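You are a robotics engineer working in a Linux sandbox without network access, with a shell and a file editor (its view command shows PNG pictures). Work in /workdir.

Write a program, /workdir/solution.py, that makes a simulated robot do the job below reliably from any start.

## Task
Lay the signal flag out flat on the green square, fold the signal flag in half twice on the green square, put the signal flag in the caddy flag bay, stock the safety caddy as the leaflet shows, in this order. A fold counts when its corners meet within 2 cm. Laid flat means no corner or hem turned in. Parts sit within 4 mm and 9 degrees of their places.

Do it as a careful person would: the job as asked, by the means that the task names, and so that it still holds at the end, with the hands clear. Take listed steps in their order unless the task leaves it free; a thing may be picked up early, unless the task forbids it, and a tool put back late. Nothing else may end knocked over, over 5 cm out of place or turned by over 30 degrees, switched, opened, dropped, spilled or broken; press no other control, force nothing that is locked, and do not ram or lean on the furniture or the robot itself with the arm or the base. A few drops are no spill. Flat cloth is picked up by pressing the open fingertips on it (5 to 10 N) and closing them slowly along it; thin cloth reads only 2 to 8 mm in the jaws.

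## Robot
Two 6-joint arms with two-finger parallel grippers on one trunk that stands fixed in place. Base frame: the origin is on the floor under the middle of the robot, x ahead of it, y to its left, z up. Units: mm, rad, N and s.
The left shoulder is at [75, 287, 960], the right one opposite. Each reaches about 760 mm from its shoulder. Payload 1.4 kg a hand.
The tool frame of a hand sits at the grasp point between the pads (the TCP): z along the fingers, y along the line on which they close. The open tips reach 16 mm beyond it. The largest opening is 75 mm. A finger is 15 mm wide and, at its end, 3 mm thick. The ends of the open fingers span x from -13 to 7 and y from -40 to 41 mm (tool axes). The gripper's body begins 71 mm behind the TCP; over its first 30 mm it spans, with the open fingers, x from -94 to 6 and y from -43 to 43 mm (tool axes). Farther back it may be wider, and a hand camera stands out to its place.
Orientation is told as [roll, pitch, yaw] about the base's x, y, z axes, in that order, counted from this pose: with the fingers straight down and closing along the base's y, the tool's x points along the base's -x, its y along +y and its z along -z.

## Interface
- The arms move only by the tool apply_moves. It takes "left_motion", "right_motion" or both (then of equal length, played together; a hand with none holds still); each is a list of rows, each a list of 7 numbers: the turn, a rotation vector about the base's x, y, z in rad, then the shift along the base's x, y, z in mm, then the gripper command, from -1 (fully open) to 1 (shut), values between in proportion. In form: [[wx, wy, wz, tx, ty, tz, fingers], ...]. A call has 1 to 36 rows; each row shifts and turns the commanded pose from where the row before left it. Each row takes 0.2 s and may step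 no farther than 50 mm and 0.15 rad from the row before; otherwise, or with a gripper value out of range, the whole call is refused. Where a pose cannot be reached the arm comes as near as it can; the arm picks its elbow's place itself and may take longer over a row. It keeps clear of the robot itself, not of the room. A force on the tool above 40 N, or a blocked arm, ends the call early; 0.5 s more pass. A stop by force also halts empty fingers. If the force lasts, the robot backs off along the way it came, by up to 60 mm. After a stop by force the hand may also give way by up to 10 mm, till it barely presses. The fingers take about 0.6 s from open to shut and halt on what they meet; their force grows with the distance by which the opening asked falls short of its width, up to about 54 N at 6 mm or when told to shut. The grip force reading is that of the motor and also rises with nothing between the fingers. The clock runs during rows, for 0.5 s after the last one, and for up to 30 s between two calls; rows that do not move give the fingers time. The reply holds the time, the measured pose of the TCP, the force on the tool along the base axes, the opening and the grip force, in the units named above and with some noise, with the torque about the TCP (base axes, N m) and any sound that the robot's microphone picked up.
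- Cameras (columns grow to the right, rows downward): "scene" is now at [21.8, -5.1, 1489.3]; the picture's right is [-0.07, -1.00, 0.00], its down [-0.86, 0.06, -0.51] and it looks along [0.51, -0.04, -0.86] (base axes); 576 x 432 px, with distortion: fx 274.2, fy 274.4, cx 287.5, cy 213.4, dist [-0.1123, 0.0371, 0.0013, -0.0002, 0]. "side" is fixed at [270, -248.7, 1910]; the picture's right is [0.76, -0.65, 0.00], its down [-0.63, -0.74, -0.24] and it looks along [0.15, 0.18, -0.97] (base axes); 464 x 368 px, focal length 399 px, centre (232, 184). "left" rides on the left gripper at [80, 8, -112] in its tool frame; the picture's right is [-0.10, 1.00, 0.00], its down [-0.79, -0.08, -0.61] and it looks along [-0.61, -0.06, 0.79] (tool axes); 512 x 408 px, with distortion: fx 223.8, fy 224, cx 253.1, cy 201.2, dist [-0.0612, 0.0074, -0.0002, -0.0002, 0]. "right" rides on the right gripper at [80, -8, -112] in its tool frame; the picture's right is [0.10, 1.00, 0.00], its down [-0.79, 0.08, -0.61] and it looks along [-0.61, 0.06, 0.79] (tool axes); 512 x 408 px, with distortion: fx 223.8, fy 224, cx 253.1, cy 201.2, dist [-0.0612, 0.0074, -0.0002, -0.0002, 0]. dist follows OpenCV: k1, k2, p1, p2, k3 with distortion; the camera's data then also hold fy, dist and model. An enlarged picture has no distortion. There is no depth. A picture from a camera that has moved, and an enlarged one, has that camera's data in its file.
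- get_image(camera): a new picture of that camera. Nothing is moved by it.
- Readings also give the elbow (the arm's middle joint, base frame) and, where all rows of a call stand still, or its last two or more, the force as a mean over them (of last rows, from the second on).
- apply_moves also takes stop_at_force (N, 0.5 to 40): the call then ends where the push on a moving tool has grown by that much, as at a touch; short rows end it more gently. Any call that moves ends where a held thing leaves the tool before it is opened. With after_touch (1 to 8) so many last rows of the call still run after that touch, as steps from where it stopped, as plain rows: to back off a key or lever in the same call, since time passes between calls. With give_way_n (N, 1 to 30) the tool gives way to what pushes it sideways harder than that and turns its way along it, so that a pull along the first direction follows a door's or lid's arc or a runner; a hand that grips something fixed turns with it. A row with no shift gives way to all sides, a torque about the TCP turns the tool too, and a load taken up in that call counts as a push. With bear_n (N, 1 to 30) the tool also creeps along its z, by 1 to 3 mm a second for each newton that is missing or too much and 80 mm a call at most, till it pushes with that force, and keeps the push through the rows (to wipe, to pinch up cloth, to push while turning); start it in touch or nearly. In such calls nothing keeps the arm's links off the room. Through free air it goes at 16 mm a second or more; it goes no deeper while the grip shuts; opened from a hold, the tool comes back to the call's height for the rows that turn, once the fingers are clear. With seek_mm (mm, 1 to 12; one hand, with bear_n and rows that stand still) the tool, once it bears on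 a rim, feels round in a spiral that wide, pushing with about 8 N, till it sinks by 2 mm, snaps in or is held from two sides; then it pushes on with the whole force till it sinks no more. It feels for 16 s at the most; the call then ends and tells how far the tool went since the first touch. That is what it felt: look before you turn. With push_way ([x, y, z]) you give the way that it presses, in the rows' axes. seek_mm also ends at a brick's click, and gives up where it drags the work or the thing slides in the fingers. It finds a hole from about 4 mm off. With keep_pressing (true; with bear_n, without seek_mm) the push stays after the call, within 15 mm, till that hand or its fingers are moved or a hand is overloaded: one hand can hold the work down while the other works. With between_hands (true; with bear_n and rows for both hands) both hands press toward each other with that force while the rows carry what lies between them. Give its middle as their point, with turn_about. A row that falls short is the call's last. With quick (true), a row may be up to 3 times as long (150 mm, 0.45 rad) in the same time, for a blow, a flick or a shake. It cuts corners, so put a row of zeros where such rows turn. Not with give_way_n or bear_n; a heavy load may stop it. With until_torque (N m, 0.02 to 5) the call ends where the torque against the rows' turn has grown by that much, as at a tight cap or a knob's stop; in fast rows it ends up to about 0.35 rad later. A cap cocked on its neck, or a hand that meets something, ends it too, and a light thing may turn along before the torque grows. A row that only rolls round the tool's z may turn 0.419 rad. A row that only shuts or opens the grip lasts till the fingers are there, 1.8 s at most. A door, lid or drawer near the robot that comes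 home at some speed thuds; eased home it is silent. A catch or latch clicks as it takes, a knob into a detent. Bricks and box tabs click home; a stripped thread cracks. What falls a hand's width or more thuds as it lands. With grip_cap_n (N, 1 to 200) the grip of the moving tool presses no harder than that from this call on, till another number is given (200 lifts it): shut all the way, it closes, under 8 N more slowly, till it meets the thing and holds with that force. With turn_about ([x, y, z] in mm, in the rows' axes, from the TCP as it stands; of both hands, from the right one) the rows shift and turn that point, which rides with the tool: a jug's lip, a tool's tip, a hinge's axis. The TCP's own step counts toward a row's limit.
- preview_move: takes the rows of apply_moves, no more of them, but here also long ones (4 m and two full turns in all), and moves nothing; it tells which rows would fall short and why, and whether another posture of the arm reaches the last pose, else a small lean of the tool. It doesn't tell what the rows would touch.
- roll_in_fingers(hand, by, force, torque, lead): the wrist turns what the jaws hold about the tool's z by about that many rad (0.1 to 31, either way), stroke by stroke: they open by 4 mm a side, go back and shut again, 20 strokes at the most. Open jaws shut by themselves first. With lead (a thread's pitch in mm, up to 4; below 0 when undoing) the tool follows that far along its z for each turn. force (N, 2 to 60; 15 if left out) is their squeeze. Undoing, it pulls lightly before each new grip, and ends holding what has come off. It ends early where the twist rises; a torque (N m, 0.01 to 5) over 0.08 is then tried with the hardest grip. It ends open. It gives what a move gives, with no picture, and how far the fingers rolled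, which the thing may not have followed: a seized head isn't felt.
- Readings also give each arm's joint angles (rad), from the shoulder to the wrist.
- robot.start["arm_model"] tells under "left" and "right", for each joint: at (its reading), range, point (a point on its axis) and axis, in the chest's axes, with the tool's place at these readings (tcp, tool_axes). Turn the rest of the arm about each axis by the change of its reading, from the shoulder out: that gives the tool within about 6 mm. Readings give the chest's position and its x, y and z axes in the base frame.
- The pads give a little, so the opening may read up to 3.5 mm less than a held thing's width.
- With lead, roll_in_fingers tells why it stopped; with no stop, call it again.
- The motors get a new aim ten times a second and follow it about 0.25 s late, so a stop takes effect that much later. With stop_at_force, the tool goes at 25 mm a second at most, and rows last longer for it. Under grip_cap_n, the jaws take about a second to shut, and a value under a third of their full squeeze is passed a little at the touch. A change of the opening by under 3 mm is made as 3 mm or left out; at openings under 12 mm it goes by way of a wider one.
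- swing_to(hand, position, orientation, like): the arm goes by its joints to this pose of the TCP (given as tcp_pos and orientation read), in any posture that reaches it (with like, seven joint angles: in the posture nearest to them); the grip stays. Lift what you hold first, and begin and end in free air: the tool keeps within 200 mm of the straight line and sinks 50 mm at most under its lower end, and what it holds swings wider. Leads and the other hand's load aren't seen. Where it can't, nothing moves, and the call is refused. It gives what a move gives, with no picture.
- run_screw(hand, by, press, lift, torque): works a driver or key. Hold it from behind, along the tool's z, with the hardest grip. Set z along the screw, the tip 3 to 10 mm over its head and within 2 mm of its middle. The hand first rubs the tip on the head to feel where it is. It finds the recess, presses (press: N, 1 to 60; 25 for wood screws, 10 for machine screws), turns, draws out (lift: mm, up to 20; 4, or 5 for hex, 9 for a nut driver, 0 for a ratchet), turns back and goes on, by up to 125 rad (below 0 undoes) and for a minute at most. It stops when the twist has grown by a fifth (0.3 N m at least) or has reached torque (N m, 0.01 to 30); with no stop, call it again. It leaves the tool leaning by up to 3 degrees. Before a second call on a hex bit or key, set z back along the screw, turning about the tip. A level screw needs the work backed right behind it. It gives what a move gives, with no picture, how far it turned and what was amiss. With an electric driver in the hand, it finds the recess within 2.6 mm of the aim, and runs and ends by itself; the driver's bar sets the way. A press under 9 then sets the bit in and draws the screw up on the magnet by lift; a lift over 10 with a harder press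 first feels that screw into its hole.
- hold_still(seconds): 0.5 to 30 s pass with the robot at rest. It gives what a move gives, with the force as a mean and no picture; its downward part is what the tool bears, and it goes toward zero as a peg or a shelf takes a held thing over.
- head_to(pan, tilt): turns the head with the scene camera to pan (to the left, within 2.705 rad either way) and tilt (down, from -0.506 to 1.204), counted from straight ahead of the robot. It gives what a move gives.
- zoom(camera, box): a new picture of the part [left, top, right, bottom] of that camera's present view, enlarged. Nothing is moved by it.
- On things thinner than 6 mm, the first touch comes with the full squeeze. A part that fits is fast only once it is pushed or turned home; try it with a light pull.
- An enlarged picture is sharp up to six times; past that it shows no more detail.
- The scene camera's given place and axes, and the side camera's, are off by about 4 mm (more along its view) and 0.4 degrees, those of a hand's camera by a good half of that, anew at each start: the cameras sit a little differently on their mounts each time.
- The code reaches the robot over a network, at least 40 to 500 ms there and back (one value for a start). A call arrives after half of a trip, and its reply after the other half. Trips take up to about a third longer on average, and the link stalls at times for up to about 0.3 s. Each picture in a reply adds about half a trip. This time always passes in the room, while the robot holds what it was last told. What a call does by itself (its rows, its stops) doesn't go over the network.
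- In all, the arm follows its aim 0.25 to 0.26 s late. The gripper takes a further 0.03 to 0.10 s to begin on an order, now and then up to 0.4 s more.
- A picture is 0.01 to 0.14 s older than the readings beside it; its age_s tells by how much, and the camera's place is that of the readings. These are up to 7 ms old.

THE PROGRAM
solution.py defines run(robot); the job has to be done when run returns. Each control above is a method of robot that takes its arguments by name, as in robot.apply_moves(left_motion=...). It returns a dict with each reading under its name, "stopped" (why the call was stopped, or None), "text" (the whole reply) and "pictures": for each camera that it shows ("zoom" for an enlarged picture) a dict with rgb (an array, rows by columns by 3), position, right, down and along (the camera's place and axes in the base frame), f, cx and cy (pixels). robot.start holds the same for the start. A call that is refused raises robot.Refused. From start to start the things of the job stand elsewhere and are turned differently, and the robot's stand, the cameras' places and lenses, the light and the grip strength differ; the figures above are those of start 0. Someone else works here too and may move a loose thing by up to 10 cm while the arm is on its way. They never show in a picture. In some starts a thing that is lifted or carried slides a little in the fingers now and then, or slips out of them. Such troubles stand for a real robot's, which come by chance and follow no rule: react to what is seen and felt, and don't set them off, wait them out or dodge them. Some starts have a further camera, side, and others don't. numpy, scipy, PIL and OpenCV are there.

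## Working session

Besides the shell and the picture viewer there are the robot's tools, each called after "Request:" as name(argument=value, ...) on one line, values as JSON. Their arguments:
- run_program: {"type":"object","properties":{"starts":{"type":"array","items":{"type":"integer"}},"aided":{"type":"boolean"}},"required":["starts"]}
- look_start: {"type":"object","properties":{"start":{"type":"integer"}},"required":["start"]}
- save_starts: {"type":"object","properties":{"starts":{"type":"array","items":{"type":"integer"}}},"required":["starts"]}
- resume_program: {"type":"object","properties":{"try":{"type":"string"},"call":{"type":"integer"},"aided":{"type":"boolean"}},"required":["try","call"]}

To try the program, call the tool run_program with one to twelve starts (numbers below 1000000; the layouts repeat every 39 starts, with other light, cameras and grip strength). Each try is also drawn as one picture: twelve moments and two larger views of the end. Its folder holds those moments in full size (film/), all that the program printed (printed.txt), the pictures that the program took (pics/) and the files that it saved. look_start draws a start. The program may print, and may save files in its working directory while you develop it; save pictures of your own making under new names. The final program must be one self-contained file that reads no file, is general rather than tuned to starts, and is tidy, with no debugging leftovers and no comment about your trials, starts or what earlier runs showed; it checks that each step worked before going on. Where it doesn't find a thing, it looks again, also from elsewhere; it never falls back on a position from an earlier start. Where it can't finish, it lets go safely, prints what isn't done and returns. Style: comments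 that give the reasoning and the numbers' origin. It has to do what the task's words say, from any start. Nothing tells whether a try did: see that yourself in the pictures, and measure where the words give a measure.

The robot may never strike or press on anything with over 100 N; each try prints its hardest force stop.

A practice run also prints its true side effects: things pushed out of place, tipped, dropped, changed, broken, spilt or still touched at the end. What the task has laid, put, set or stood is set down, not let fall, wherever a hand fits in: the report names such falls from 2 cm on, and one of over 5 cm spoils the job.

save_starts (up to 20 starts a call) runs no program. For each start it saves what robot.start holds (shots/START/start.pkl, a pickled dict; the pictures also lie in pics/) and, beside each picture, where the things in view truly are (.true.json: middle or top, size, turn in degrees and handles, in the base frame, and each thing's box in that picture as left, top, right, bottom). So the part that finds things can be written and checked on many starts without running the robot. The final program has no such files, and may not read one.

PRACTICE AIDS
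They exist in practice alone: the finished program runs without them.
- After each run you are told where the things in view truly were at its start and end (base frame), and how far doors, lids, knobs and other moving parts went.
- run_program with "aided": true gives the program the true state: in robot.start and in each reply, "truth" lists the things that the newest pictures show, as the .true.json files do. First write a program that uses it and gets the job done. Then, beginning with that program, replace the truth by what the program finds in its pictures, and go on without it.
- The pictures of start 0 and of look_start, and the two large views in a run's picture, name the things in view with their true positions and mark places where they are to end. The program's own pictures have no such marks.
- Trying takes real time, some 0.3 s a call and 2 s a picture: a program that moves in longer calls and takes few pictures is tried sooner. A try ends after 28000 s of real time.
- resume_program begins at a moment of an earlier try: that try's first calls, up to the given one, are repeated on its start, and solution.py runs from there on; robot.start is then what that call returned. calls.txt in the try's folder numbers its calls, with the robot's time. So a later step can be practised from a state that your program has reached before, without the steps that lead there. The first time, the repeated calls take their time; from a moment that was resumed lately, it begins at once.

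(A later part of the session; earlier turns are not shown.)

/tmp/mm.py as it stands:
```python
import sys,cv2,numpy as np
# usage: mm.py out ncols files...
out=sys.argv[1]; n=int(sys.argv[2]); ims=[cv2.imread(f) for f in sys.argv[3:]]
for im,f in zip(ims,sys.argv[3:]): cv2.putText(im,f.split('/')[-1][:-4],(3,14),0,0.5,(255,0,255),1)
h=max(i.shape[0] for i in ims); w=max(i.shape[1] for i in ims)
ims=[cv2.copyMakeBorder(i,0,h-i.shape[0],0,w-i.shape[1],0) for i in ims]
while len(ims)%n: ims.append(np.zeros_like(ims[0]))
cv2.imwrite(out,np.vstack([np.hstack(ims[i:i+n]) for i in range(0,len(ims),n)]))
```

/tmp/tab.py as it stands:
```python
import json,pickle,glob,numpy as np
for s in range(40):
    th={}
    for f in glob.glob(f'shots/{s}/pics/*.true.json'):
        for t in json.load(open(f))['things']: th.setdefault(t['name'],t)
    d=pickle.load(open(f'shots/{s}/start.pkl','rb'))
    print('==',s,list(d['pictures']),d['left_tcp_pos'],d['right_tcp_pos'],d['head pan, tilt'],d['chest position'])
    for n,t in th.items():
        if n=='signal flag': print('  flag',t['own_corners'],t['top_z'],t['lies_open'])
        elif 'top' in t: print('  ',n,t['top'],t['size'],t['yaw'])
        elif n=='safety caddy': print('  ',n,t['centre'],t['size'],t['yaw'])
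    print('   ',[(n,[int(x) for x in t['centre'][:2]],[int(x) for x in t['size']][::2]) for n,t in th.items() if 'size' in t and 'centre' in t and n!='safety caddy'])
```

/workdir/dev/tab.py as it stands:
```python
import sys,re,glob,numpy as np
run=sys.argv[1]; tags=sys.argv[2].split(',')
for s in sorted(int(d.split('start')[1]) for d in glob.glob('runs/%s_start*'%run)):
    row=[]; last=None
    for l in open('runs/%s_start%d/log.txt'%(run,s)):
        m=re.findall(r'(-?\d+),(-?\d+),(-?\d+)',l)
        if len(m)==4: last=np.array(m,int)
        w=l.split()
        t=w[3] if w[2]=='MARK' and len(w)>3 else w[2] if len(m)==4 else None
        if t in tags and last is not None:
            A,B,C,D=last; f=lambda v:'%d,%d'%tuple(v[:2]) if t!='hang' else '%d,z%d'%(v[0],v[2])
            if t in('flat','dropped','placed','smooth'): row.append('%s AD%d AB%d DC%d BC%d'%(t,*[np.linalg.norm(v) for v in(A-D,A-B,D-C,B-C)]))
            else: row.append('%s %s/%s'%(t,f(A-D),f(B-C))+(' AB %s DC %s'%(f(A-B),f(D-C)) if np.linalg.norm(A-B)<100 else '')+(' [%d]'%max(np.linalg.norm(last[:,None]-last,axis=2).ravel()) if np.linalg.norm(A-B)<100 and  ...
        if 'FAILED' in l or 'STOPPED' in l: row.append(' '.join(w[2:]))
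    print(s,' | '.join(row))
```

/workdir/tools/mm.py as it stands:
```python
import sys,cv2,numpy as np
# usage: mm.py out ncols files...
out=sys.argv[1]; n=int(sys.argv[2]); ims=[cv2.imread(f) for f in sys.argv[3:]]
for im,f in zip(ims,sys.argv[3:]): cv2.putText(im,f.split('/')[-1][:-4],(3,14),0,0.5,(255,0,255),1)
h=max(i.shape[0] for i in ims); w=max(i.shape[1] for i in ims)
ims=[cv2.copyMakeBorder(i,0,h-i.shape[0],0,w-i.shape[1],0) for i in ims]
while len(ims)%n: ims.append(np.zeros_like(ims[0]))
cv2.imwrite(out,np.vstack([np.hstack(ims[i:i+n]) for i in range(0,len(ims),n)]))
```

```bash
cd /workdir && cat src/00_head.py src/10_geometry.py
```

```text
"""Flatten and fold the signal flag, stow it, and stock the safety caddy."""
import copy
import math

import cv2
import numpy as np
from scipy import ndimage
from scipy.optimize import least_squares
from scipy.spatial.transform import Rotation

# ---------------------------------------------------------------------------
# The things of the job. Lengths are in mm and were measured in enlarged
# pictures. Where the things stand is always found anew.
# ---------------------------------------------------------------------------
TABLE = 740.0                    # height of the bench top
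SQUARE = (360.0, 440.0)          # green square: depth, width
BENCH_FRONT, BENCH_LEFT = -190.0, 570.0   # the bench's edges, from the middle of the square
FLAG = (305.0, 381.0)            # along the hoist, and from hoist to fly
BAND = 22.0                      # width of the white band at the hoist
# The caddy's own x points from the flag bay to the foam, its y to the left.
CADDY = (320.0, 234.0)
RIM, FOAM, FLOOR = 40.0, 34.0, 4.0   # heights over the bench
BAY_MIDDLE, BAY = (-63.0, 0.0), (184.0, 224.0)
HOLES = {                        # x, y, radius; who goes where is the leaflet's "from above"
    "signal horn": (122.2, 80.0, 24.5),
    "flashlight": (122.2, 18.0, 18.5),
    "spare plug tube": (122.2, -36.1, 14.5),
    "shear pin tube": (122.2, -86.1, 12.5),
    "large bung": (63.2, 83.0, 21.5),
    "medium bung": (63.2, 24.0, 16.5),
    "small bung": (63.2, -26.1, 11.5),
    "patch tub": (63.2, -82.1, 20.0),
}
UP = np.array([0.0, 0.0, 1.0])


class Failed(Exception):
    """A step did not work and cannot be mended."""


# ---------------------------------------------------------------------------
# Geometry and cameras
# ---------------------------------------------------------------------------
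def turn(vector):
    """Rotation matrix of a rotation vector."""
    return cv2.Rodrigues(np.asarray(vector, float))[0]


def turn_of(matrix):
    """Rotation vector of a rotation matrix."""
    return Rotation.from_matrix(matrix).as_rotvec()


def unit(v):
    v = np.asarray(v, float)
    return v / (np.linalg.norm(v, axis=-1, keepdims=True) + 1e-12)


def length(v):
    return float(np.linalg.norm(v))


def wrap(angle, period=2 * math.pi):
    return (angle + period / 2) % period - period / 2


def heading(v):
    return math.atan2(v[1], v[0])


def toward(angle):
    return np.array([math.cos(angle), math.sin(angle)])


def at_height(xy, height):
    """The 3D point(s) at this height over the bench."""
    xy = np.asarray(xy, float)[..., :2]
    return np.concatenate([xy, np.full(xy.shape[:-1] + (1,), TABLE + height)], -1)


def placed(pose, xy):
    """Where points of a thing lie whose pose on the bench is (x, y, yaw)."""
    c, s = math.cos(pose[2]), math.sin(pose[2])
    return np.asarray(xy, float) @ np.array([[c, s], [-s, c]]) + pose[:2]


def local(pose, xy):
    """The inverse of placed()."""
    c, s = math.cos(pose[2]), math.sin(pose[2])
    return (np.asarray(xy, float)[..., :2] - pose[:2]) @ np.array([[c, -s], [s, c]])


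def box_corners(size, margin=0.0):
    """Corners of a rectangle, anticlockwise from the far left one."""
    return np.array([[1, 1], [-1, 1], [-1, -1], [1, -1]]) * (np.array(size) / 2 + margin)


WOOD, ORANGE, GREEN, DARK, RED, YELLOW, PALE, BLUE = range(1, 9)


def colour_classes(rgb):
    """Class of each pixel. Hue (degrees) keeps the things apart in any light:
    red 1-8, orange 17-23, wood 30-41, yellow 44-56, green 84-146, blue about 218."""
    smooth = cv2.GaussianBlur(rgb, (0, 0), 0.9).astype(np.float32) / 255
    hue, sat, val = cv2.split(cv2.cvtColor(smooth, cv2.COLOR_RGB2HSV))
    hue = np.where(hue > 330, hue - 360, hue)
    classes = np.zeros(hue.shape, np.uint8)
    classes[(sat < 0.32) & (val < 0.42)] = DARK
    classes[val < 0.13] = DARK
    classes[(sat < 0.3) & (val >= 0.42)] = PALE
    lit = val > 0.18
    classes[lit & (hue > 26) & (hue < 46) & (sat >= 0.32) & (sat < 0.7)] = WOOD
    classes[lit & (hue > 12) & (hue <= 26) & (sat > 0.55)] = ORANGE
    classes[lit & (hue <= 12) & (sat > 0.5)] = RED
    classes[lit & (hue > 36) & (hue < 64) & (sat > np.interp(hue, [40, 46], [0.7, 0.52]))] = YELLOW
    classes[(val > 0.22) & (hue > 68) & (hue < 175) & (sat > 0.12) & (classes != PALE)] = GREEN
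    classes[(hue > 68) & (hue < 175) & (sat > 0.12) & (val >= 0.42) & (val < 0.78)] = GREEN
    classes[lit & (hue > 200) & (hue < 245) & (sat > 0.35)] = BLUE
    return classes


def sample(image, uv, smooth=True):
    """Values of an image at pixel positions of any shape; 0 outside it."""
    flat = np.clip(uv, -1e4, 1e4).reshape(-1, 2).astype(np.float32)
    count = len(flat)
    flat = np.vstack([flat, np.zeros((-count % 256 + 256, 2), np.float32)])  # remap wants a 2D block
    out = cv2.remap(image, flat.reshape(-1, 256, 2), None,
                    cv2.INTER_LINEAR if smooth else cv2.INTER_NEAREST)
    return out.reshape(len(flat), -1)[:count].reshape(uv.shape[:-1] + image.shape[2:])


class View:
    """A picture with its camera: place p and axes R (columns right, down, along)."""

    def __init__(self, picture):
        self.rgb = np.ascontiguousarray(picture["rgb"])
        self.p = np.array(picture["position"], float)
        axes = np.array([picture["right"], picture["down"], picture["along"]], float).T
        self.R = Rotation.from_matrix(axes).as_matrix()
        self.f = np.array([picture["f"], picture.get("fy", picture["f"])], float)
        self.centre = np.array([picture["cx"], picture["cy"]], float)
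        self.dist = np.array(picture.get("dist", np.zeros(5)), float)
        self.size = np.array(self.rgb.shape[1::-1])
        self.classes = colour_classes(self.rgb)
        self.smooth = cv2.GaussianBlur(self.rgb.astype(np.float32), (0, 0), 0.7)

    def at(self, p, R):
        """The same picture, taken to be from another pose."""
        view = copy.copy(self)
        view.p, view.R = p, R
        return view

    def nudged(self, step):
        """The same picture, its camera turned by step[:3] and shifted by step[3:6]."""
        return self.at(self.p + step[3:6], turn(step[:3]) @ self.R)

    def project(self, points):
        q = (np.asarray(points, float) - self.p) @ self.R
        # Points far off the axis are kept out there: the lens model folds them back.
        depth = np.maximum(q[..., 2], 0.5 * np.hypot(q[..., 0], q[..., 1]) + 1e-6)
        x, y = q[..., 0] / depth, q[..., 1] / depth
        k1, k2, p1, p2, k3 = self.dist
        r = x * x + y * y
        bent = np.stack([x * k + 2 * p1 * x * y + p2 * (r + 2 * x * x),
                         y * k + p1 * (r + 2 * y * y) + 2 * p2 * x * y], -1)
        return bent * self.f + self.centre

    def inside(self, uv, border=0):
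        return np.all((uv >= border) & (uv <= self.size - 1 - border), -1)

    def hide(self, polygon):
        """Take a polygon (pixels) out of all measurements."""
        cv2.fillPoly(self.classes, [np.round(np.clip(polygon, -1e4, 1e4)).astype(np.int32)], 0)


class Plan:
    """A picture redrawn as a map of the level plane at some height; rows run along x."""

    def __init__(self, view, low, high, height, step):
        self.low, self.step = np.array(low, float), step
        self.xy = np.stack(np.meshgrid(np.arange(low[0], high[0], step),
                                       np.arange(low[1], high[1], step), indexing="ij"), -1)
        uv = view.project(at_height(self.xy, height))
        self.rgb = sample(view.smooth, uv)
        self.classes = sample(view.classes, uv, smooth=False)

    def mask(self, *classes):
        return np.isin(self.classes, classes)

    def best_match(self, layers, yaws, reach):
        """The pose (x, y, yaw) and score at which a pattern fits best.
        Each layer is a mask with a function that weighs the pattern's own points."""
        ticks = np.arange(-round(reach / self.step), round(reach / self.step) + 1) * self.step
        grid = np.stack(np.meshgrid(ticks, ticks, indexing="ij"), -1)
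        best = (None, -np.inf)
        for yaw in yaws:
            own = local(np.array([0, 0, yaw]), grid)
            score = sum(cv2.filter2D(mask.astype(np.float32), -1, weigh(own).astype(np.float32),
                                     borderType=cv2.BORDER_CONSTANT) for mask, weigh in layers)
            cell = np.unravel_index(score.argmax(), score.shape)
            if score[cell] * self.step ** 2 > best[1]:
                best = (np.array([*self.xy[cell], yaw]), score[cell] * self.step ** 2)
        return best


def within(own, size, margin=0.0, middle=(0.0, 0.0)):
    """Which points lie in a rectangle."""
    return np.all(np.abs(own - middle) <= np.array(size) / 2 + margin, -1)


# ---------------------------------------------------------------------------
# Fitting outlines to pictures
# ---------------------------------------------------------------------------
class Outline:
    """Points on edges. Each has the edge's direction, the way out of the thing, and
    the colour classes to be met inside and outside (as bit sets)."""

    def __init__(self, points, along, out, inner, outer):
        self.points = np.asarray(points, float)
        self.along, self.out = (np.broadcast_to(v, self.points.shape) for v in (along, out))
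        self.inner, self.outer = (
            np.full(len(points), sum(1 << c for c in classes)) for classes in (inner, outer))

    def __add__(self, other):
        both = copy.copy(self)
        for name, value in vars(self).items():
            setattr(both, name, np.concatenate([value, getattr(other, name)]))
        return both

    def __radd__(self, zero):
        return self


def straight_edge(a, b, inner, outer, count=56):
    """A level edge from a to b with the thing on its left."""
    share = (np.arange(1, count) / count)[:, None]
    along = unit(b - a)
    return Outline(a + share * (b - a), along, np.cross(along, UP), inner, outer)


def square_outline(pose):
    corners = at_height(placed(pose, box_corners(SQUARE)), 0)
    return sum(straight_edge(corners[i - 1], corners[i], [GREEN], [WOOD]) for i in range(4))


def caddy_outline(pose, eye):
    """The rims of the holes, and the caddy's outline as it shows from the eye."""
    angles = np.arange(32) * math.pi / 16
    out = np.c_[np.cos(angles), np.sin(angles), 0 * angles]
    edges = [Outline(at_height(placed(pose, hole[:2]), FOAM) + hole[2] * out, np.cross(UP, out),
                     out, [DARK, ORANGE], [DARK]) for hole in HOLES.values()]
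    corners = placed(pose, box_corners(CADDY))
    for i in range(4):
        a, b = corners[i - 1], corners[i]
        # A wall that faces the eye ends at its foot, any other at its rim.
        faces_eye = np.dot([b[1] - a[1], a[0] - b[0]], eye[:2] - a) > 0
        height = 0 if faces_eye else RIM
        edges.append(straight_edge(at_height(a, height), at_height(b, height), [ORANGE], [WOOD, GREEN]))
    return sum(edges)


def find_edges(view, outline, reach):
    """Look up to reach pixels across each outline point for the edge that it stands for.
    Gives which were found, where (pixels), and the edges' outward normals."""
    uv = view.project(outline.points)
    along = unit(view.project(outline.points + 0.5 * outline.along) - uv)
    normal = np.c_[along[:, 1], -along[:, 0]]
    outward = view.project(outline.points + 0.5 * outline.out) - uv
    normal *= np.where((normal * outward).sum(1) < 0, -1, 1)[:, None]
    offsets = np.arange(-reach - 4, reach + 4.01, 0.5)
    probes = uv[:, None] + normal[:, None] * offsets[:, None]
    profile = sum(sample(view.smooth, probes + k * along[:, None]) for k in (-1.5, 0, 1.5)) / 3
    slope = 2 * np.linalg.norm(ndimage.gaussian_filter1d(profile, 1.5, axis=1, order=1), axis=2)
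    bits = 1 << sample(view.classes, probes, smooth=False).astype(int)
    # The colours are read 3 px (6 probes) to either side, clear of the blur.
    right_colours = ((np.roll(bits, 6, 1) & outline.inner[:, None] > 0)
                     & (np.roll(bits, -6, 1) & outline.outer[:, None] > 0))
    peak = (slope > np.roll(slope, 1, 1)) & (slope >= np.roll(slope, -1, 1)) & (slope > 3.5)
    # Grain makes slopes of up to about 3 levels a pixel; from 12 on an edge is beyond doubt.
    merit = np.where(peak & right_colours & (np.abs(offsets) <= reach),
                     np.minimum(slope, 12) * np.exp(-(offsets / reach) ** 2), 0)
    best = np.clip(merit.argmax(1), 1, len(offsets) - 2)
    a, b, c = (slope[np.arange(len(uv)), best + k] for k in (-1, 0, 1))
    offset = offsets[best] + np.clip(0.25 * (a - c) / np.minimum(a - 2 * b + c, -1e-6), -0.5, 0.5)
    spot = uv + normal * offset[:, None]
    return (merit.max(1) > 0) & view.inside(spot, 4), spot, normal


class Fit:
    """Fits numbers x so that outlines meet the edges in their pictures.
    scene(x) gives a list of (view, outline); spread tells how far from start x may be."""

    PIXEL_NOISE = 0.6   # three times the scatter, as neighbouring points err alike

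    def __init__(self, scene, start, spread, reaches=(12, 8, 5, 3, 2)):
        start, spread = np.array(start, float), np.array(spread, float)
        self.x = start
        for reach in reaches:
            edges = [find_edges(view, outline, reach) for view, outline in scene(self.x)]

            def misses(x):
                return np.concatenate([
                    ((view.project(outline.points[found]) - spot[found]) * normal[found]).sum(1)
                    for (view, outline), (found, spot, normal) in zip(scene(x), edges)])

            for _ in range(3):   # Gauss-Newton; Cauchy weights shut out false edges
                self.miss = misses(self.x)
                slopes = np.array([(misses(self.x + step) - self.miss) * 1e3
                                   for step in np.diag(spread) * 1e-3]).reshape(len(start), -1).T
                weight = 1 / (1 + (self.miss / (0.25 * reach)) ** 2) / self.PIXEL_NOISE ** 2
                firmness = slopes.T @ (slopes * weight[:, None])
                pull = slopes.T @ (weight * self.miss) + (self.x - start) / spread
                self.x = self.x - spread * np.linalg.solve(firmness + np.eye(len(start)), pull)
        self.information = firmness / np.outer(spread, spread)
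        self.doubt = spread * np.sqrt(np.diag(np.linalg.inv(firmness + np.eye(len(start)))))
        self.found = np.concatenate([found for found, _, _ in edges])
        self.agreeing = int((np.abs(self.miss) < 1.0).sum())
```

```bash
cd /workdir && cat src/20_arm.py src/30_bench.py
```

```text
# ---------------------------------------------------------------------------
# The arms
# ---------------------------------------------------------------------------
# Links and joint ranges as robot.start["arm_model"] gives them. The angles used here are
# azimuth, shoulder, elbow, wrist pitch, wrist roll and spin, all 0 with the upper arm
# upright, the forearm level and the fingers straight down.
ARM_BASE = {"left": np.array([60.0, 300.0, 960.0]), "right": np.array([60.0, -300.0, 960.0])}
LINKS = np.array([[20.0, 0, 0], [0, 0, 264.0], [245.0, 0, 60.0], [0, 0, -74.0], [-44.0, 0, -166.3]])
JOINT_LOW = np.array([-2.5, -1.536, -1.33, -3.107, -1.536, -2.059])   # -1.33: elbow straight
JOINT_HIGH = np.array([2.5, 2.059, 1.483, -0.035, 1.536, 2.059])
FINGERS_DOWN = np.diag([-1.0, 1.0, -1.0])
FULL_GAP = 75.0
TIP_IN_TOOL = np.array([-3.0, 0.0, 16.0])     # midway between the fingertips


def tool_axes(yaw, tilt=0.0, spin=0.0):
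    """Fingers down, leaned forward by tilt along the heading yaw, and spun about their axis."""
    return turn([0, 0, yaw]) @ turn([0, -tilt, 0]) @ turn([0, 0, spin]) @ FINGERS_DOWN


def tcp_for(tip, R):
    """The TCP's place that puts the fingertips at a point."""
    return tip - R @ TIP_IN_TOOL


def chain(side, q):
    """Places of shoulder, elbow, the two wrist joints and the TCP, and the tool's axes."""
    turns = [[0, 0, q[0]], [0, q[1], 0], [0, q[2], 0], [0, q[3], 0]]
    p, R, points = ARM_BASE[side], np.eye(3), []
    for step, link in zip([*map(turn, turns), turn([q[4], 0, 0]) @ turn([0, 0, q[5]])], LINKS):
        R = R @ step
        p = p + R @ link
        points.append(p)
    return np.array(points), R @ FINGERS_DOWN


def joint_angles(side, p, R):
    """Elbow-up angles for a TCP pose; the elbow is left straight where it is out of reach."""
    wrist = p - R @ FINGERS_DOWN @ LINKS[4] - ARM_BASE[side]
    azimuth = heading(wrist)
    m = turn([0, 0, -azimuth]) @ R @ FINGERS_DOWN
    pitch, roll = math.atan2(m[0, 2], m[2, 2]), -math.asin(np.clip(m[1, 2], -1, 1))
    spin = math.atan2(m[1, 0], m[1, 1])
    out = math.hypot(*wrist[:2]) - LINKS[0, 0] - LINKS[3, 2] * math.sin(pitch)
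    rise = wrist[2] - LINKS[3, 2] * math.cos(pitch)
    upper, fore, span = LINKS[1, 2], length(LINKS[2]), math.hypot(out, rise)
    at_shoulder = math.acos(np.clip((upper ** 2 + span ** 2 - fore ** 2) / (2 * upper * span), -1, 1))
    at_elbow = math.acos(np.clip((upper ** 2 + fore ** 2 - span ** 2) / (2 * upper * fore), -1, 1))
    shoulder = math.atan2(out, rise) - at_shoulder
    elbow = math.pi / 2 + math.atan2(LINKS[2, 2], LINKS[2, 0]) - at_elbow
    return np.array([azimuth, shoulder, elbow, pitch - shoulder - elbow, roll, spin])


class Calibration:
    """How the true pose of a hand differs from its reading, learnt from its camera.

    The 21 numbers: zero errors of the six joints, sag of the three that bear weight, and a
    turn and shift each at the tool and at the arm's base."""

    SPREAD = np.r_[[0.015] * 3, [0.06] * 3, [0.002, 0.003, 0.012],
                   [0.015] * 3, [5.0] * 3, [0.006] * 3, [18.0] * 3]
    # Play in the joints: how well a pose repeats (rad, mm).
    PLAY = np.r_[[0.003] * 3, [0.8] * 3]

    def __init__(self, side):
        self.side, self.x, self.sightings = side, np.zeros(21), []

    def posture(self, p, R):
        """What the model needs of a reading: joint angles, levers of the weight, pose."""
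        q = joint_angles(self.side, p, R)
        points, axes = chain(self.side, q)
        out = (points - points[0])[:, :2] @ toward(q[0]) / 100
        hand = 0.7 * out[3] + 0.3 * out[4]      # about where the hand's weight acts
        levers = np.array([1.1 * out[1] + 0.6 * out[2] + 1.5 * hand,
                           0.6 * (out[2] - out[1]) + 1.5 * (hand - out[1]), 1.5 * (hand - out[2])])
        return q, levers, p - points[4], turn(turn_of(R @ axes.T))

    def predict(self, x, posture):
        q, levers, rest_p, rest_R = posture
        points, R = chain(self.side, q + x[:6] + np.r_[0, x[6:9] * levers, 0, 0])
        p, R = points[4] + rest_p + R @ x[12:15], rest_R @ R @ turn(x[9:12])
        base, lean = ARM_BASE[self.side], turn(x[15:18])
        return base + lean @ (p - base) + x[18:], lean @ R

    def true(self, p, R):
        return self.predict(self.x, self.posture(p, R))

    def reading(self, p, R):
        """The reading at which the hand truly has this pose."""
        read_p, read_R = p, turn(turn_of(R))
        for _ in range(4):
            got_p, got_R = self.true(read_p, read_R)
            read_p, read_R = read_p + p - got_p, turn(turn_of(R @ got_R.T)) @ read_R
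        return read_p, read_R

    def learn(self, read, true, information):
        """Add a sighting: the reading, the true pose, and how firmly the picture fixed that
        pose (information matrix of a turn about the TCP and a shift)."""
        softened = information - information @ np.linalg.solve(
            information + np.diag(self.PLAY ** -2), information)
        values, vectors = np.linalg.eigh(softened)
        weights = (vectors * np.sqrt(np.maximum(values, 0))).T
        self.sightings = self.sightings[-59:] + [(self.posture(*read), true, weights)]

        def misses(scaled):
            rows = [scaled]
            for posture, (true_p, true_R), weights in self.sightings:
                p, R = self.predict(scaled * self.SPREAD, posture)
                rows.append(weights @ np.r_[cv2.Rodrigues(R @ true_R.T)[0].ravel(), p - true_p])
            return np.concatenate(rows)

        self.x = self.SPREAD * least_squares(misses, self.x / self.SPREAD, loss="soft_l1",
                                             f_scale=2.5, max_nfev=6).x


class Arm:
    """One arm. Poses passed in and out are true poses; readings stay inside."""

    def __init__(self, robot, side):
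        self.robot, self.side = robot, side
        self.calibration = Calibration(side)
        self.note(robot.start)
        self.aim = self.read            # the commanded pose, which rows go on from
        self.opening = self.gap
        self.lens = View(robot.start["pictures"][side])
        self.mount = self.read[1].T @ (self.lens.p - self.read[0]), self.read[1].T @ self.lens.R

    def note(self, reply):
        def value(name):
            return np.array(reply[f"{self.side}_{name}"], float)

        axes = Rotation.from_euler("xyz", value("orientation")).as_matrix() @ FINGERS_DOWN
        self.read = value("tcp_pos"), axes
        self.gap, self.force = float(value("finger_gap")), value("wrist_force")
        self.torque = value("ft_torque")
        if f"{self.side}_mean force" in reply:
            self.force = value("mean force")

    @property
    def pose(self):
        return self.calibration.true(*self.read)

    @property
    def aimed(self):
        return self.calibration.true(*self.aim)

    def azimuth(self, p):
        return heading(p[:2] - ARM_BASE[self.side][:2])

    def slack(self, p, R):
        """How far (rad) the joints stay from their limits at a pose; not over 0 if out of reach."""
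        q = joint_angles(self.side, *self.calibration.reading(p, R))
        room = np.minimum(q - JOINT_LOW, JOINT_HIGH - q)
        # A straightening elbow loses reach and stiffness long before its limit.
        return float(min(room.min(), 0.3 * (q[2] - JOINT_LOW[2])))

    def leaned(self, p, R, pivot=TIP_IN_TOOL, slack=0.1):
        """The pose itself if it is well in reach. Else the tool leans forward about a point
        of its own, just far enough: that brings the wrist nearer and unbends it."""
        azimuth = self.azimuth(p)
        axis = np.array([math.sin(azimuth), -math.cos(azimuth), 0])
        best = (-np.inf, p, R)
        for angle in np.radians(np.arange(0, 80, 1.5)):
            axes = turn(axis * angle) @ R
            spot = p + (R - axes) @ pivot
            room = self.slack(spot, axes)
            if room > best[0]:
                best = (room, spot, axes)
            if room > slack:
                break
        return best[1:]

    def level_axes(self, spots, closing):
        """The most upright, least spun axes that reach all these spots on the bench with both
        fingertips level, closing along a heading."""
        yaws = sorted((closing - math.pi / 2, closing + math.pi / 2),
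                      key=lambda yaw: abs(wrap(yaw - self.azimuth(spots[0]))))
        choices = [tool_axes(yaw, tilt) for tilt in np.radians(np.arange(0, 46, 3)) for yaw in yaws]
        return max(choices, key=lambda R: min(0.13, *(
            self.slack(tcp_for(at_height(xy, 5), R), R) for xy in spots)))

    def row(self, pose, opening):
        """The row that takes the commanded pose to this reading."""
        (p, R), fingers = pose, np.clip(1 - 2 * opening / FULL_GAP, -1, 1)
        row = [*turn_of(R @ self.aim[1].T), *(p - self.aim[0]), fingers]
        self.aim, self.opening = pose, opening
        return [float(value) for value in row]

    def play(self, poses, openings=None, **options):
        return play({self: (poses, openings or [self.opening] * len(poses))}, **options)

    def follow(self, way, opening=None, **options):
        return follow({self: way}, openings=None if opening is None else {self: opening}, **options)

    def sweep(self, start, goal, parts=6):
        """Poses from start to goal on an arc round the arm's base. The wrist joints go
        straight from one angle to the other, so none runs into its limit on the way."""
        ends = []
        for p, R in (start, goal):
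            q = joint_angles(self.side, p, R)
            offset = p - ARM_BASE[self.side]
            ends.append(np.r_[heading(offset), length(offset[:2]), p[2], q[0], q[1:4].sum(), q[4:]])
        way = []
        for share in np.arange(1, parts + 1) / parts:
            bearing, out, z, azimuth, pitch, roll, spin = ends[0] + share * (ends[1] - ends[0])
            R = turn([0, 0, azimuth]) @ turn([0, pitch, 0]) @ turn([roll, 0, 0]) @ turn([0, 0, spin])
            way.append((np.r_[ARM_BASE[self.side][:2] + out * toward(bearing), z], R @ FINGERS_DOWN))
        return way

    def go(self, p, R, **options):
        return self.follow([(np.asarray(p, float), R)], **options)

    def travel(self, p, R, opening=None, clear=90.0):
        """Rise until the fingertips are so far over the bench, swing across, and go to a pose."""
        start, axes = self.aimed
        z = TABLE + clear + TIP_IN_TOOL[2]
        start, above = (np.r_[spot[:2], max(spot[2], z)] for spot in (start, p))
        parts = math.ceil(length(above - start) / 90 + 0.01)
        return self.follow([(start, axes), *self.sweep((start, axes), (above, R), parts), (p, R)],
                           step=48, opening=opening)

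    def shift(self, by, step=10.0, rest=0, **options):
        return ease({self: by}, max(1, math.ceil(length(by) / step)), rest=rest, **options)

    def fingers(self, opening, rows=4, rest=2, **options):
        openings = list(np.linspace(self.opening, opening, rows + 1)[1:]) + [opening] * rest
        return self.play([self.aim] * len(openings), openings, **options)

    def rest(self, seconds=0.5):
        self.note(self.robot.hold_still(seconds=seconds))

    @property
    def tip(self):
        p, R = self.pose
        return p + R @ TIP_IN_TOOL

    def resume_from_reading(self):
        """In free air, after a call that moved the command by itself."""
        self.aim = self.read[0], self.aim[1]

    def settle(self, p, R, tolerance=1.5, tries=3):
        """Friction leaves the hand up to 4 mm from its command: steer that out."""
        goal_p, goal_R = self.calibration.reading(np.asarray(p, float), R)
        for _ in range(tries):
            off, twist = goal_p - self.read[0], turn_of(goal_R @ self.read[1].T)
            if length(off) < tolerance and length(twist) < 0.02:
                break
            off, twist = off * min(1, 15 / (length(off) + 1e-9)), np.clip(twist, -0.05, 0.05)
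            self.play([(self.aim[0] + 0.8 * off, turn(0.6 * twist) @ self.aim[1])] * 3)

    def camera_pose(self, p, R):
        return p + R @ self.mount[0], R @ self.mount[1]

    def hand_pose(self, view):
        R = view.R @ self.mount[1].T
        return view.p - R @ self.mount[0], R


def between(a, b, share):
    """The pose at a share of the straight way from pose a to pose b."""
    return a[0] + (b[0] - a[0]) * share, turn(turn_of(b[1] @ a[1].T) * share) @ a[1]


def divide(a, b, step):
    """Rows that take some arms from poses a to poses b, at most step mm a row. A row may
    turn 0.15 rad; slow moves turn more slowly too."""
    count = max(max(length(b[arm][0] - a[arm][0]) / step,
                    length(turn_of(b[arm][1] @ a[arm][1].T)) / min(0.14, step / 120)) for arm in a)
    count = max(1, math.ceil(count))
    return [{arm: between(a[arm], b[arm], k / count) for arm in a} for k in range(1, count + 1)]


def play(plans, longest=49.0, **options):
    """Run arms together through their readings and openings, {arm: (poses, openings)}.
    Gives why they stopped early, or None."""
    rows, last = [], {arm: arm.aim for arm in plans}
    for k in range(len(next(iter(plans.values()))[0])):
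        goal = {arm: poses[k] for arm, (poses, _) in plans.items()}
        rows += [{arm: (row[arm], plans[arm][1][k]) for arm in plans} for row in divide(last, goal, longest)]
        last = goal
    for first in range(0, len(rows), 36):
        part = rows[first:first + 36]
        motions = {f"{arm.side}_motion": [arm.row(*row[arm]) for row in part] for arm in plans}
        reply = next(iter(plans)).robot.apply_moves(**motions, **options)
        why = reply["stopped"] or ("out of reach" if "out of reach" in reply["text"] else None)
        for arm in plans:
            arm.note(reply)
            if why:
                # The command now lies about as far along the rows as the tool got.
                _, R = min((row[arm][0] for row in part), key=lambda pose: length(pose[0] - arm.read[0]))
                arm.aim = arm.read[0], R if length(turn_of(R @ arm.read[1].T)) < 0.04 else arm.read[1]
        if why:
            LOG("STOPPED", why)
            return why
    return None


def ease(shifts, rows, opening=None, rest=1, **options):
    """Shift the commands of some arms evenly over some rows, and their openings with them."""
    shares = np.r_[np.arange(1, rows + 1) / rows, np.ones(rest)]
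    return play({arm: ([(arm.aim[0] + k * np.asarray(by, float), arm.aim[1]) for k in shares],
                       [arm.opening + (0 if opening is None else k * (opening - arm.opening)) for k in shares])
                 for arm, by in shifts.items()}, **options)


def follow(ways, step=40.0, openings=None, rest=0, **options):
    """Take arms together through equally many true poses, at most step mm a row, leaning a
    tool where it would be out of reach; then stand still for some rows."""
    at, rows = {arm: arm.aimed for arm in ways}, []
    for poses in zip(*ways.values()):
        goal = dict(zip(ways, poses))
        rows += [{arm: arm.calibration.reading(*arm.leaned(*row[arm], slack=0.07)) for arm in ways}
                 for row in divide(at, goal, step)]
        at = goal
    rows += rows[-1:] * rest
    return play({arm: ([row[arm] for row in rows], [(openings or {}).get(arm, arm.opening)] * len(rows))
                 for arm in ways}, longest=min(49.0, 1.5 * step), **options)


# ---------------------------------------------------------------------------
# The bench as the cameras show it
# ---------------------------------------------------------------------------
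# What the gripper hides from its own camera at any opening, as (right, down) over depth.
GRIPPER_IN_VIEW = np.array([[-0.36, -0.2], [0.36, -0.2], [0.95, 0.35], [0.95, 1.2], [-0.95, 1.2], [-0.95, 0.35]])


class Bench:
    """Knows where the green square and the caddy are, and takes calibrated pictures."""

    def __init__(self, robot):
        self.robot = robot
        self.left, self.right = Arm(robot, "left"), Arm(robot, "right")
        self.head_error = np.zeros(6)
        self.square = self.caddy = self.head = self.gaze = None

    def park(self, arm):
        """Lift a hand and take it to the side, out of the head camera's view of the bench."""
        spot = np.array([110.0, 620.0 if arm is self.left else -620.0, TABLE + 240])
        if length(arm.aimed[0] - spot) > 10:
            arm.travel(spot, tool_axes(arm.azimuth(spot), 0.25), clear=110 if arm is self.left else 190)

    def mounted(self, view):
        """A head picture, its pose corrected for how the camera sits on its mount."""
        return view.nudged(np.r_[view.R @ self.head_error[:3], view.R @ self.head_error[3:]])

    def face(self, pan, tilt=1.0):
        if self.gaze != (pan, tilt):
            self.gaze = pan, tilt
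            self.robot.head_to(pan=pan, tilt=tilt)
            self.left.rest()        # a picture may be 0.14 s older than the pose told with it

    def overview(self):
        self.head = self.mounted(View(self.robot.get_image(camera="scene")["pictures"]["scene"]))
        return self.head

    def enlarge(self, camera, wide, points):
        """An enlarged picture of the part of a camera's wide view that holds the points."""
        uv = wide.project(np.reshape(points, (-1, 3)))
        half = np.minimum(np.maximum(np.ptp(uv, axis=0) / 2 + 4, 24), wide.size / 2)
        middle = np.clip((uv.min(0) + uv.max(0)) / 2, half, wide.size - half)
        box = [int(v) for v in (*(middle - half), *(middle + half))]
        return View(self.robot.zoom(camera=camera, box=box)["pictures"]["zoom"])

    def close_up(self, points):
        """An enlarged picture of these points from the head, its pose corrected."""
        return self.mounted(self.enlarge("scene", self.head, points))

    @staticmethod
    def spot_square(view):
        plan = Plan(view, (100, -800), (900, 800), 0, 5.0)
        green, wood = plan.mask(GREEN), plan.mask(WOOD)
        pose, score = plan.best_match(
            [(green, lambda own: 2.0 * within(own, SQUARE) - within(own, SQUARE, 40)),
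             (wood, lambda own: -1.0 * within(own, SQUARE))], np.radians(np.arange(-88, 92, 2)), 330)
        # The flag hides up to three quarters of it.
        return pose if score > 0.12 * np.prod(SQUARE) else None

    @staticmethod
    def spot_caddy(view):
        plan = Plan(view, (100, -800), (900, 800), FOAM, 5.0)
        foam_size, foam_middle = (122, 224), (95, 0)

        def rim(own):
            return within(own, CADDY, 2) & ~within(own, foam_size, 0, foam_middle)

        pose, score = plan.best_match(
            [(plan.mask(ORANGE), lambda own: 1.0 * rim(own)),
             (plan.mask(DARK), lambda own: 1.0 * within(own, foam_size, 0, foam_middle)),
             (plan.mask(WOOD, GREEN), lambda own: -1.0 * within(own, CADDY))],
            np.radians(np.arange(-180, 180, 3)), 210)
        return pose if score > 0.3 * np.prod(CADDY) else None

    def survey(self):
        """Find square and caddy. Their known sizes on the level bench also show how the head
        camera sits on its mount (off by about 4 mm and 0.4 degrees)."""
        for pan, tilt in ((-0.12, 1.0), (0.25, 0.95), (-0.45, 0.95), (0.0, 0.75)):
            self.face(pan, tilt)
            wide = self.overview()
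            square, caddy = self.spot_square(wide), self.spot_caddy(wide)
            if square is None or caddy is None:
                continue
            of_square = self.close_up(at_height(placed(square, box_corners(SQUARE, 25)), 0))
            of_caddy = self.close_up(at_height(placed(caddy, box_corners(CADDY, 30)), 20))

            def scene(x):
                return [(of_square.nudged(x), square_outline(x[6:9])),
                        (of_caddy.nudged(x), caddy_outline(x[9:], wide.p))]

            fit = Fit(scene, np.r_[np.zeros(6), square, caddy],
                      np.r_[[0.007] * 3, [4.0] * 3, [30, 30, 0.1] * 2], reaches=(20, 14, 9, 5, 3, 2))
            if fit.agreeing > 300:
                self.head_error = np.r_[fit.x[:3] @ wide.R, fit.x[3:6] @ wide.R]
                self.square, self.caddy = fit.x[6:9], fit.x[9:]
                return
        raise Failed("the green square and the caddy were not found")

    def hand_view(self, arm, points=None):
        """A picture from a hand, enlarged if points are given, posed by the calibration.
        Also gives the hand's reading at that moment."""
        if points is None:
            view = View(self.robot.get_image(camera=arm.side)["pictures"][arm.side])
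        else:
            wide = arm.lens.at(*arm.camera_pose(*arm.pose))
            view = self.enlarge(arm.side, wide, points)
        read = arm.hand_pose(view)
        return view.at(*arm.camera_pose(*arm.calibration.true(*read))), read

    def rough_turn(self, view):
        """Before any calibration a hand is off by up to 7 degrees. Try turns of its camera
        until the colours on and round square and caddy fall into place."""
        grid = np.stack(np.meshgrid(np.arange(-240, 241, 12.0), np.arange(-240, 241, 12.0)), -1).reshape(-1, 2)
        patches = [(self.caddy, within(grid, BAY, -4, BAY_MIDDLE), FOAM, ORANGE),
                   (self.caddy, within(grid, (110, 215), 0, (95, 0)), FOAM, DARK),
                   (self.caddy, within(grid, (20, 234), 0, (180, 0)), RIM, WOOD),
                   (self.square, within(grid, SQUARE, -4) & ~within(grid, SQUARE, -30), 0, GREEN),
                   (self.square, within(grid, SQUARE, 30) & ~within(grid, SQUARE, 4), 0, WOOD)]
        points = np.vstack([at_height(placed(pose, grid[part]), height) for pose, part, height, _ in patches])
        wanted = np.concatenate([np.full(part.sum(), colour) for _, part, _, colour in patches])

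        def score(twist):
            seen = sample(view.classes, view.nudged(np.r_[twist, 0, 0, 0]).project(points), smooth=False)
            return (seen == wanted).sum() - 3 * ((seen != wanted) & np.isin(seen, (WOOD, ORANGE, GREEN))).sum()

        best = np.zeros(3)
        for spacing in np.radians([2.0, 0.7]):
            ticks = spacing * np.arange(-4, 5)
            best = max(best + np.stack(np.meshgrid(ticks, ticks, ticks), -1).reshape(-1, 3), key=score)
        return view.nudged(np.r_[best, 0, 0, 0])

    def sight(self, arm, rough=False):
        """Measure a hand's true pose against square and caddy and teach its calibration."""
        view, read = self.hand_view(arm)
        view.hide(GRIPPER_IN_VIEW * view.f + view.centre)
        if rough:
            view = self.rough_turn(view)
        outline = square_outline(self.square) + caddy_outline(self.caddy, view.p)
        tcp = arm.hand_pose(view)[0]

        def posed(x):
            return view.at(tcp + turn(x[:3]) @ (view.p - tcp) + x[3:], turn(x[:3]) @ view.R)

        spread = np.r_[[0.04] * 3, [15.0] * 3] * (1 if rough else 0.4)
        fit = Fit(lambda x: [(posed(x), outline)], np.zeros(6), spread,
                  reaches=(14, 10, 7, 5, 3, 2) if rough else (8, 5, 3, 2))
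        good = fit.agreeing > max(50 if arm.calibration.sightings else 120, 0.75 * fit.found.sum())
        LOG("sight", arm.side, tcp, fit.agreeing, fit.found.sum(), np.degrees(fit.x[:3]), fit.x[3:], fit.doubt[3:])
        if good:
            arm.calibration.learn(read, arm.hand_pose(posed(fit.x)), fit.information)
        return good

    def least_tilt(self, arm, p, spin=0.0, slack=0.12):
        """The most upright tool axes with which an arm reaches a point."""
        for tilt in np.radians(np.arange(0, 61, 5)):
            R = tool_axes(arm.azimuth(p), tilt, spin)
            if arm.slack(p, R) > slack:
                break
        return R

    def calibrate(self, arm, stations):
        """Sight the bench from stations (xy, height, spin) until the arm knows its errors."""
        for xy, height, spin in stations:
            p = at_height(xy, height)
            arm.travel(p, self.least_tilt(arm, p, spin), opening=FULL_GAP, clear=110)
            arm.rest()
            self.sight(arm, rough=len(arm.calibration.sightings) < 3)
        if len(arm.calibration.sightings) < 3:
            raise Failed(f"the {arm.side} hand's camera could not make out the bench")
```

```bash
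cd /workdir && cat src/40_flag.py dev/e105.py; ls runs/122_start2 runs/118_start2; grep -n "def drop_flap" -A32 runs/118_start0/solution.py
```

```text
# ---------------------------------------------------------------------------
# Seeing the flag
# ---------------------------------------------------------------------------
# The flag's own x runs along the hoist, from its yellow to its red end; its y points to the
# hoist. Its origin is where its middle would be if it lay flat.
HOIST = FLAG[1] / 2
BACKGROUND = [WOOD, GREEN]


def hoist_outline(pose):
    """The edges of the flag's hoist end, which lies flat whatever the fly does."""
    def edge(a, b, inner, outer):
        return straight_edge(*at_height(placed(pose, [a, b]), 0), inner, outer, count=40)

    x, inner, end = FLAG[0] / 2, HOIST - BAND, HOIST - 200
    return (edge((x, HOIST), (-x, HOIST), [PALE], BACKGROUND)
            + edge((-x, inner), (x - 30, inner), [PALE], [YELLOW])
            + edge((-x, inner), (-x, end), [YELLOW], BACKGROUND)
            + edge((x, end), (x, inner - 20), [RED], BACKGROUND))


def spot_flag(view, low, high):
    """The flag's rough pose, from its white band with the yellow beside it; None if not there."""
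    plan = Plan(view, low, high, 0, 5.0)

    def box(size, y):
        return lambda own: 1.0 * within(own + (0, HOIST - 60), size, 0, (0, y))

    def side(own, margin):
        own = own + (0, HOIST - 60)
        return 1.0 * within(own, (FLAG[0] + 2 * margin, 140), 0, (0, HOIST - 70 + margin))

    def yellow(own):
        x, y = np.moveaxis(own + (0, HOIST - 60), -1, 0)
        return side(own, 0) * (y < HOIST - BAND) * np.sign(y / FLAG[1] - x / FLAG[0])

    # The pattern is centred 60 mm inside the hoist, which keeps it small.
    pose, score = plan.best_match(
        [(plan.mask(PALE), lambda own: 2 * box((FLAG[0], BAND), HOIST - BAND / 2)(own)),
         (plan.mask(YELLOW), yellow),
         (plan.mask(*BACKGROUND), lambda own: 0.5 * side(own, 15) - 1.5 * side(own, 0))],
        np.radians(np.arange(-180, 180, 4)), 185)
    return np.r_[placed(pose, (0, 60 - HOIST)), pose[2]] if score > 22000 else None


def cloth_mask(classes, *more):
    """The largest patch of flag colours. Red and yellow blur to orange where they meet."""
    mask = ndimage.binary_closing(np.isin(classes, (RED, YELLOW, *more)), iterations=3)
    labels, count = ndimage.label(ndimage.binary_opening(ndimage.binary_fill_holes(mask), iterations=2))
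    return (labels == 1 + np.bincount(labels.ravel(), minlength=2)[1:].argmax()) & (count > 0)


class Spread:
    """The unfolded flag in a picture: its pose, and how far the cloth reaches from the hoist.
    Where that is less than the flag's length, the rest lies turned over on it as a flap."""

    def __init__(self, view, rough):
        fit = Fit(lambda pose: [(view, hoist_outline(pose))], rough, [15, 15, 0.07], reaches=(20, 12, 7))
        self.pose, self.seen = fit.x, (np.abs(fit.miss) < 4).sum() > 70
        self.xs, self.ys = np.arange(-190.0, 191, 2), np.arange(HOIST - BAND - 5, -HOIST - 45, -2)
        own = np.stack(np.meshgrid(self.xs, self.ys, indexing="ij"), -1)
        classes = sample(view.classes, view.project(at_height(placed(self.pose, own), 0)), smooth=False)
        self.mask = cloth_mask(np.pad(classes, ((0, 0), (6, 0)), mode="edge"))[:, 6:]
        self.reaches = BAND + 4 + 2.0 * self.mask.sum(1)

        self.shortfall = FLAG[1] - min(self.reach(x) for x in range(-130, 131, 20))   # depth of the flap
        inside = np.abs(self.xs) < 125
        slope, middle = np.polyfit(self.xs[inside], HOIST - self.reaches[inside], 1)
        out = unit([slope, -1.0])

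        def laid_back(points):
            return points - 2 * np.maximum((points - (0, middle)) @ out, 0)[:, None] * out

        self.flap_corner = max(laid_back(box_corners(FLAG)[2:]), key=lambda corner: corner[1])
        # The middle of the cloth's weight, and its mean distance from there.
        grid = laid_back(np.stack(np.meshgrid(*[np.linspace(-0.49, 0.49, 50)] * 2), -1).reshape(-1, 2) * FLAG)
        self.middle = grid.mean(0)
        self.radius = np.linalg.norm(grid - self.middle, axis=1).mean()

    def reach(self, x):
        return float(np.median(self.reaches[np.abs(self.xs - x) < 9]))

    def sides(self, y):
        """Own x of the two long edges at own y."""
        rows = self.mask[:, np.abs(self.ys - y) < 9].mean(1) > 0.5
        return (self.xs[rows][0] - 1, self.xs[rows][-1] + 1) if rows.any() else (0.0, 0.0)

    @property
    def flat(self):
        # A hem that turns in takes 40 mm or more; a slight wave takes up to about 15.
        widths = [np.ptp(self.sides(y)) for y in range(-160, 151, 20)]
        return self.shortfall < 22 and min(widths) > FLAG[0] - 24


class Folded:
    """The folded flag on the square: a rectangle that lies roughly square to the bench.
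    Its pose has x pointing away from the robot; size is its depth and width."""

    def __init__(self, view, low, high, height=3.0):
        plan = Plan(view, low, high, height, 1.5)
        self.classes, self.xy = plan.classes, plan.xy
        self.mask = cloth_mask(plan.classes, PALE)
        self.seen = self.mask.sum() * 1.5 ** 2 > 0.15 * np.prod(FLAG)
        if not self.seen:
            return
        points = plan.xy[self.mask]
        # Taken four times, the directions of a rectangle's sides all agree.
        slope = [ndimage.gaussian_filter(1.0 * self.mask, 4, order=order) for order in ((1, 0), (0, 1))]
        yaw = np.angle(((slope[0] + 1j * slope[1]) ** 4).sum()) / 4
        self.pose = np.r_[points.mean(0), yaw]
        self.points = local(self.pose, points)
        self.size = np.array([np.ptp(self.span(0, 0)), np.ptp(self.span(1, 0))])

    def span(self, axis, at, width=24):
        """From where to where the cloth runs along one of its own axes, at a place on the other."""
        near = self.points[np.abs(self.points[:, 1 - axis] - at) < width / 2, axis]
        return np.percentile(near, [1, 99]) + np.array([-1, 1]) * 0.01 * np.ptp(near)


def run(robot):
    n=start_number(robot); b=start_up(robot); LOG('start',n); mark(b,'ready')
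    V.update(two=n%2,skew=(-8,-16)[n//2%2],inside=(110,90,90)[n//4%3],wide=(0,0,8)[n//4%3],behind=65,lead=(50,85)[(n+n//2)%2],bias=(5,7,9)[n%3],bite=(28,36)[n//3%2])
    LOG('VARIANT',V)
    cloth_all(b)
runs/118_start2:
calls.txt
film
film.png
log.txt
pics
printed.txt
s061_spread.pkl
s061_spread.png
s072_spread.pkl
s072_spread.png
s083_spread.pkl
s083_spread.png
s093_spread.pkl
s093_spread.png
s101_push.pkl
s101_push.png
s104_hung.pkl
s104_hung.png
s108_back.pkl
s108_back.png
s113_spread.pkl
s113_spread.png
s124_spread.pkl
s124_spread.png
s135_spread.pkl
s135_spread.png
s145_spread.pkl
s145_spread.png
s155_pinched.pkl
s155_pinched.png
s163_folded.pkl
s163_folded.png
s174_ridge.pkl
s174_ridge.png
s179_regrip.pkl
s179_regrip.png
s181_hang.pkl
s181_hang.png
s189_folded.pkl
s189_folded.png
s199_nose.pkl
s199_nose.png
s206_bay.pkl
s206_bay.png
solution.py
state_113.pkl
state_145.pkl
state_163.pkl
state_189.pkl
state_206.pkl
state_57.pkl
state_83.pkl
trace.txt

runs/122_start2:
calls.txt
film
film.png
log.txt
pics
printed.txt
s061_spread.pkl
s061_spread.png
s072_spread.pkl
s072_spread.png
s083_spread.pkl
s083_spread.png
s093_spread.pkl
s093_spread.png
s102_hung.pkl
s102_hung.png
s106_back.pkl
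s106_back.png
s111_spread.pkl
s111_spread.png
s122_spread.pkl
s122_spread.png
s132_spread.pkl
s132_spread.png
s142_spread.pkl
s142_spread.png
s152_spread.pkl
s152_spread.png
s162_spread.pkl
s162_spread.png
s172_spread.pkl
s172_spread.png
s182_pinched.pkl
s182_pinched.png
s184_up.pkl
s184_up.png
s186_laid.pkl
s186_laid.png
s192_folded.pkl
s192_folded.png
s203_ridge.pkl
s203_ridge.png
s211_regrip.pkl
s211_regrip.png
s213_hang.pkl
s213_hang.png
s221_folded.pkl
s221_folded.png
s229_xpush.pkl
s229_xpush.png
s239_folded.pkl
s239_folded.png
s249_nose.pkl
s249_nose.png
s256_bay.pkl
s256_bay.png
solution.py
state_111.pkl
state_142.pkl
state_152.pkl
state_162.pkl
state_172.pkl
state_192.pkl
state_221.pkl
state_239.pkl
state_256.pkl
state_57.pkl
state_83.pkl
trace.txt
1163:    def drop_flap(self, flag):
1164-        """Push the flag over the bench's front edge until the flap falls open, and draw it back."""
1165-        corner, yaw = flag.flap_corner, math.radians(V['skew'] - 90)
1166-
1167-        def at_edge(inside):
1168-            """The pose with the flap's corner so far inside the edge."""
1169-            return self.on_square(BENCH_FRONT + inside - placed(np.array([0, 0, yaw]), corner)[0], -40, yaw)
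1170-
1171-        flag = self.bring(flag, [at_edge(150)], 25, 8)
1172-        DEV_mark(self, "edge")
1173-        inside = V['inside']
1174-        y = corner[1] - inside + 70
1175-        first = {self.left: (-110, y), self.right: (125, y + 25)} if V['two'] else {self.left: (0, y)}
1176-        hold = Hold(flag.pose, first)
1177-        hold.slide(at_edge(inside))
1178-        hold.release()
1179-        flag = self.look()
1180-        y = min(corner[1] + V['behind'], HOIST - 20)
1181-        hold = Hold(flag.pose, {self.left: (-128, y), self.right: (128, y)})
1182-        hold.slide(at_edge(10), wider=V['wide'] / 2)
1183-        DEV_truth(self.bench, "push")
1184-        hold.slide(at_edge(0))
1185-        hold.wait(10)
1186-        DEV_truth(self.bench, "hung")
1187-        hold.slide(self.on_square(-200, -40, -math.pi / 2), wider=V['wide'] / 2)
1188-        goals = [self.on_square(x, -40, -math.pi / 2) for x in range(20, -200, -10)]
1189-        hold.slide(next(filter(hold.reaches, goals), goals[-1]), wider=V['wide'] / 2)
1190-        DEV_truth(self.bench, "back")
1191-        hold.release()
1192-
1193-    def lay_flat(self):
1194-        flag = self.look()
1195-        for _ in range(2):
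```

```bash
cd /workdir && cat tools/mont.sh; tools/mont.sh 4 runs/118_start2/s101_push.png runs/118_start2/s104_hung.png runs/118_start2/s108_back.png runs/118_start2/s113_spread.png runs/122_start2/s093_spread.png runs/122_start2/s102_hung.png runs/122_start2/s106_back.png runs/122_start2/s111_spread.png; python3 dev/tab.py 122 dropped; python3 dev/tab.py 118 dropped
```

```text
#!/bin/bash
# montage: ncols files...
cd /workdir; n=$1; shift; python3 tools/mm.py v/m.png $n "$@"; python3 -c "
import cv2
im=cv2.imread('v/m.png'); k=min(1,1700/im.shape[1]); cv2.imwrite('v/m.png',cv2.resize(im,None,fx=k,fy=k,interpolation=cv2.INTER_AREA))"
0 dropped AD273 AB375 DC365 BC304
1 dropped AD274 AB365 DC367 BC305
2 dropped AD267 AB376 DC365 BC303 | STOPPED out of reach
3 dropped AD284 AB378 DC363 BC305
4 dropped AD287 AB359 DC368 BC305
5 dropped AD268 AB375 DC363 BC302
6 dropped AD259 AB351 DC358 BC305
7 dropped AD272 AB361 DC362 BC304 | STOPPED out of reach
8 dropped AD277 AB362 DC363 BC292
9 dropped AD276 AB367 DC363 BC305
10 dropped AD282 AB353 DC354 BC305 | STOPPED out of reach | STOPPED stopped in row 4 (right hand): the force on the tool passed its limit at 41 N (the readings are from after the stop); the commanded pose is now the measured one
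11 dropped AD263 AB359 DC355 BC304
0 dropped AD299 AB367 DC363 BC304
1 dropped AD270 AB365 DC345 BC305
2 dropped AD291 AB377 DC376 BC305
3 dropped AD284 AB365 DC360 BC305
4 dropped AD284 AB377 DC378 BC304
5 dropped AD291 AB337 DC347 BC299
6 dropped AD289 AB374 DC359 BC304
7 dropped AD275 AB339 DC346 BC297 | STOPPED out of reach
8 dropped AD291 AB372 DC365 BC303
9 dropped AD288 AB334 DC332 BC304 | FAILED the flag was not found
10 dropped AD289 AB372 DC369 BC305
11 dropped AD278 AB319 DC124 BC297 | dropped AD280 AB340 DC328 BC256 | FAILED the flag was not found
```

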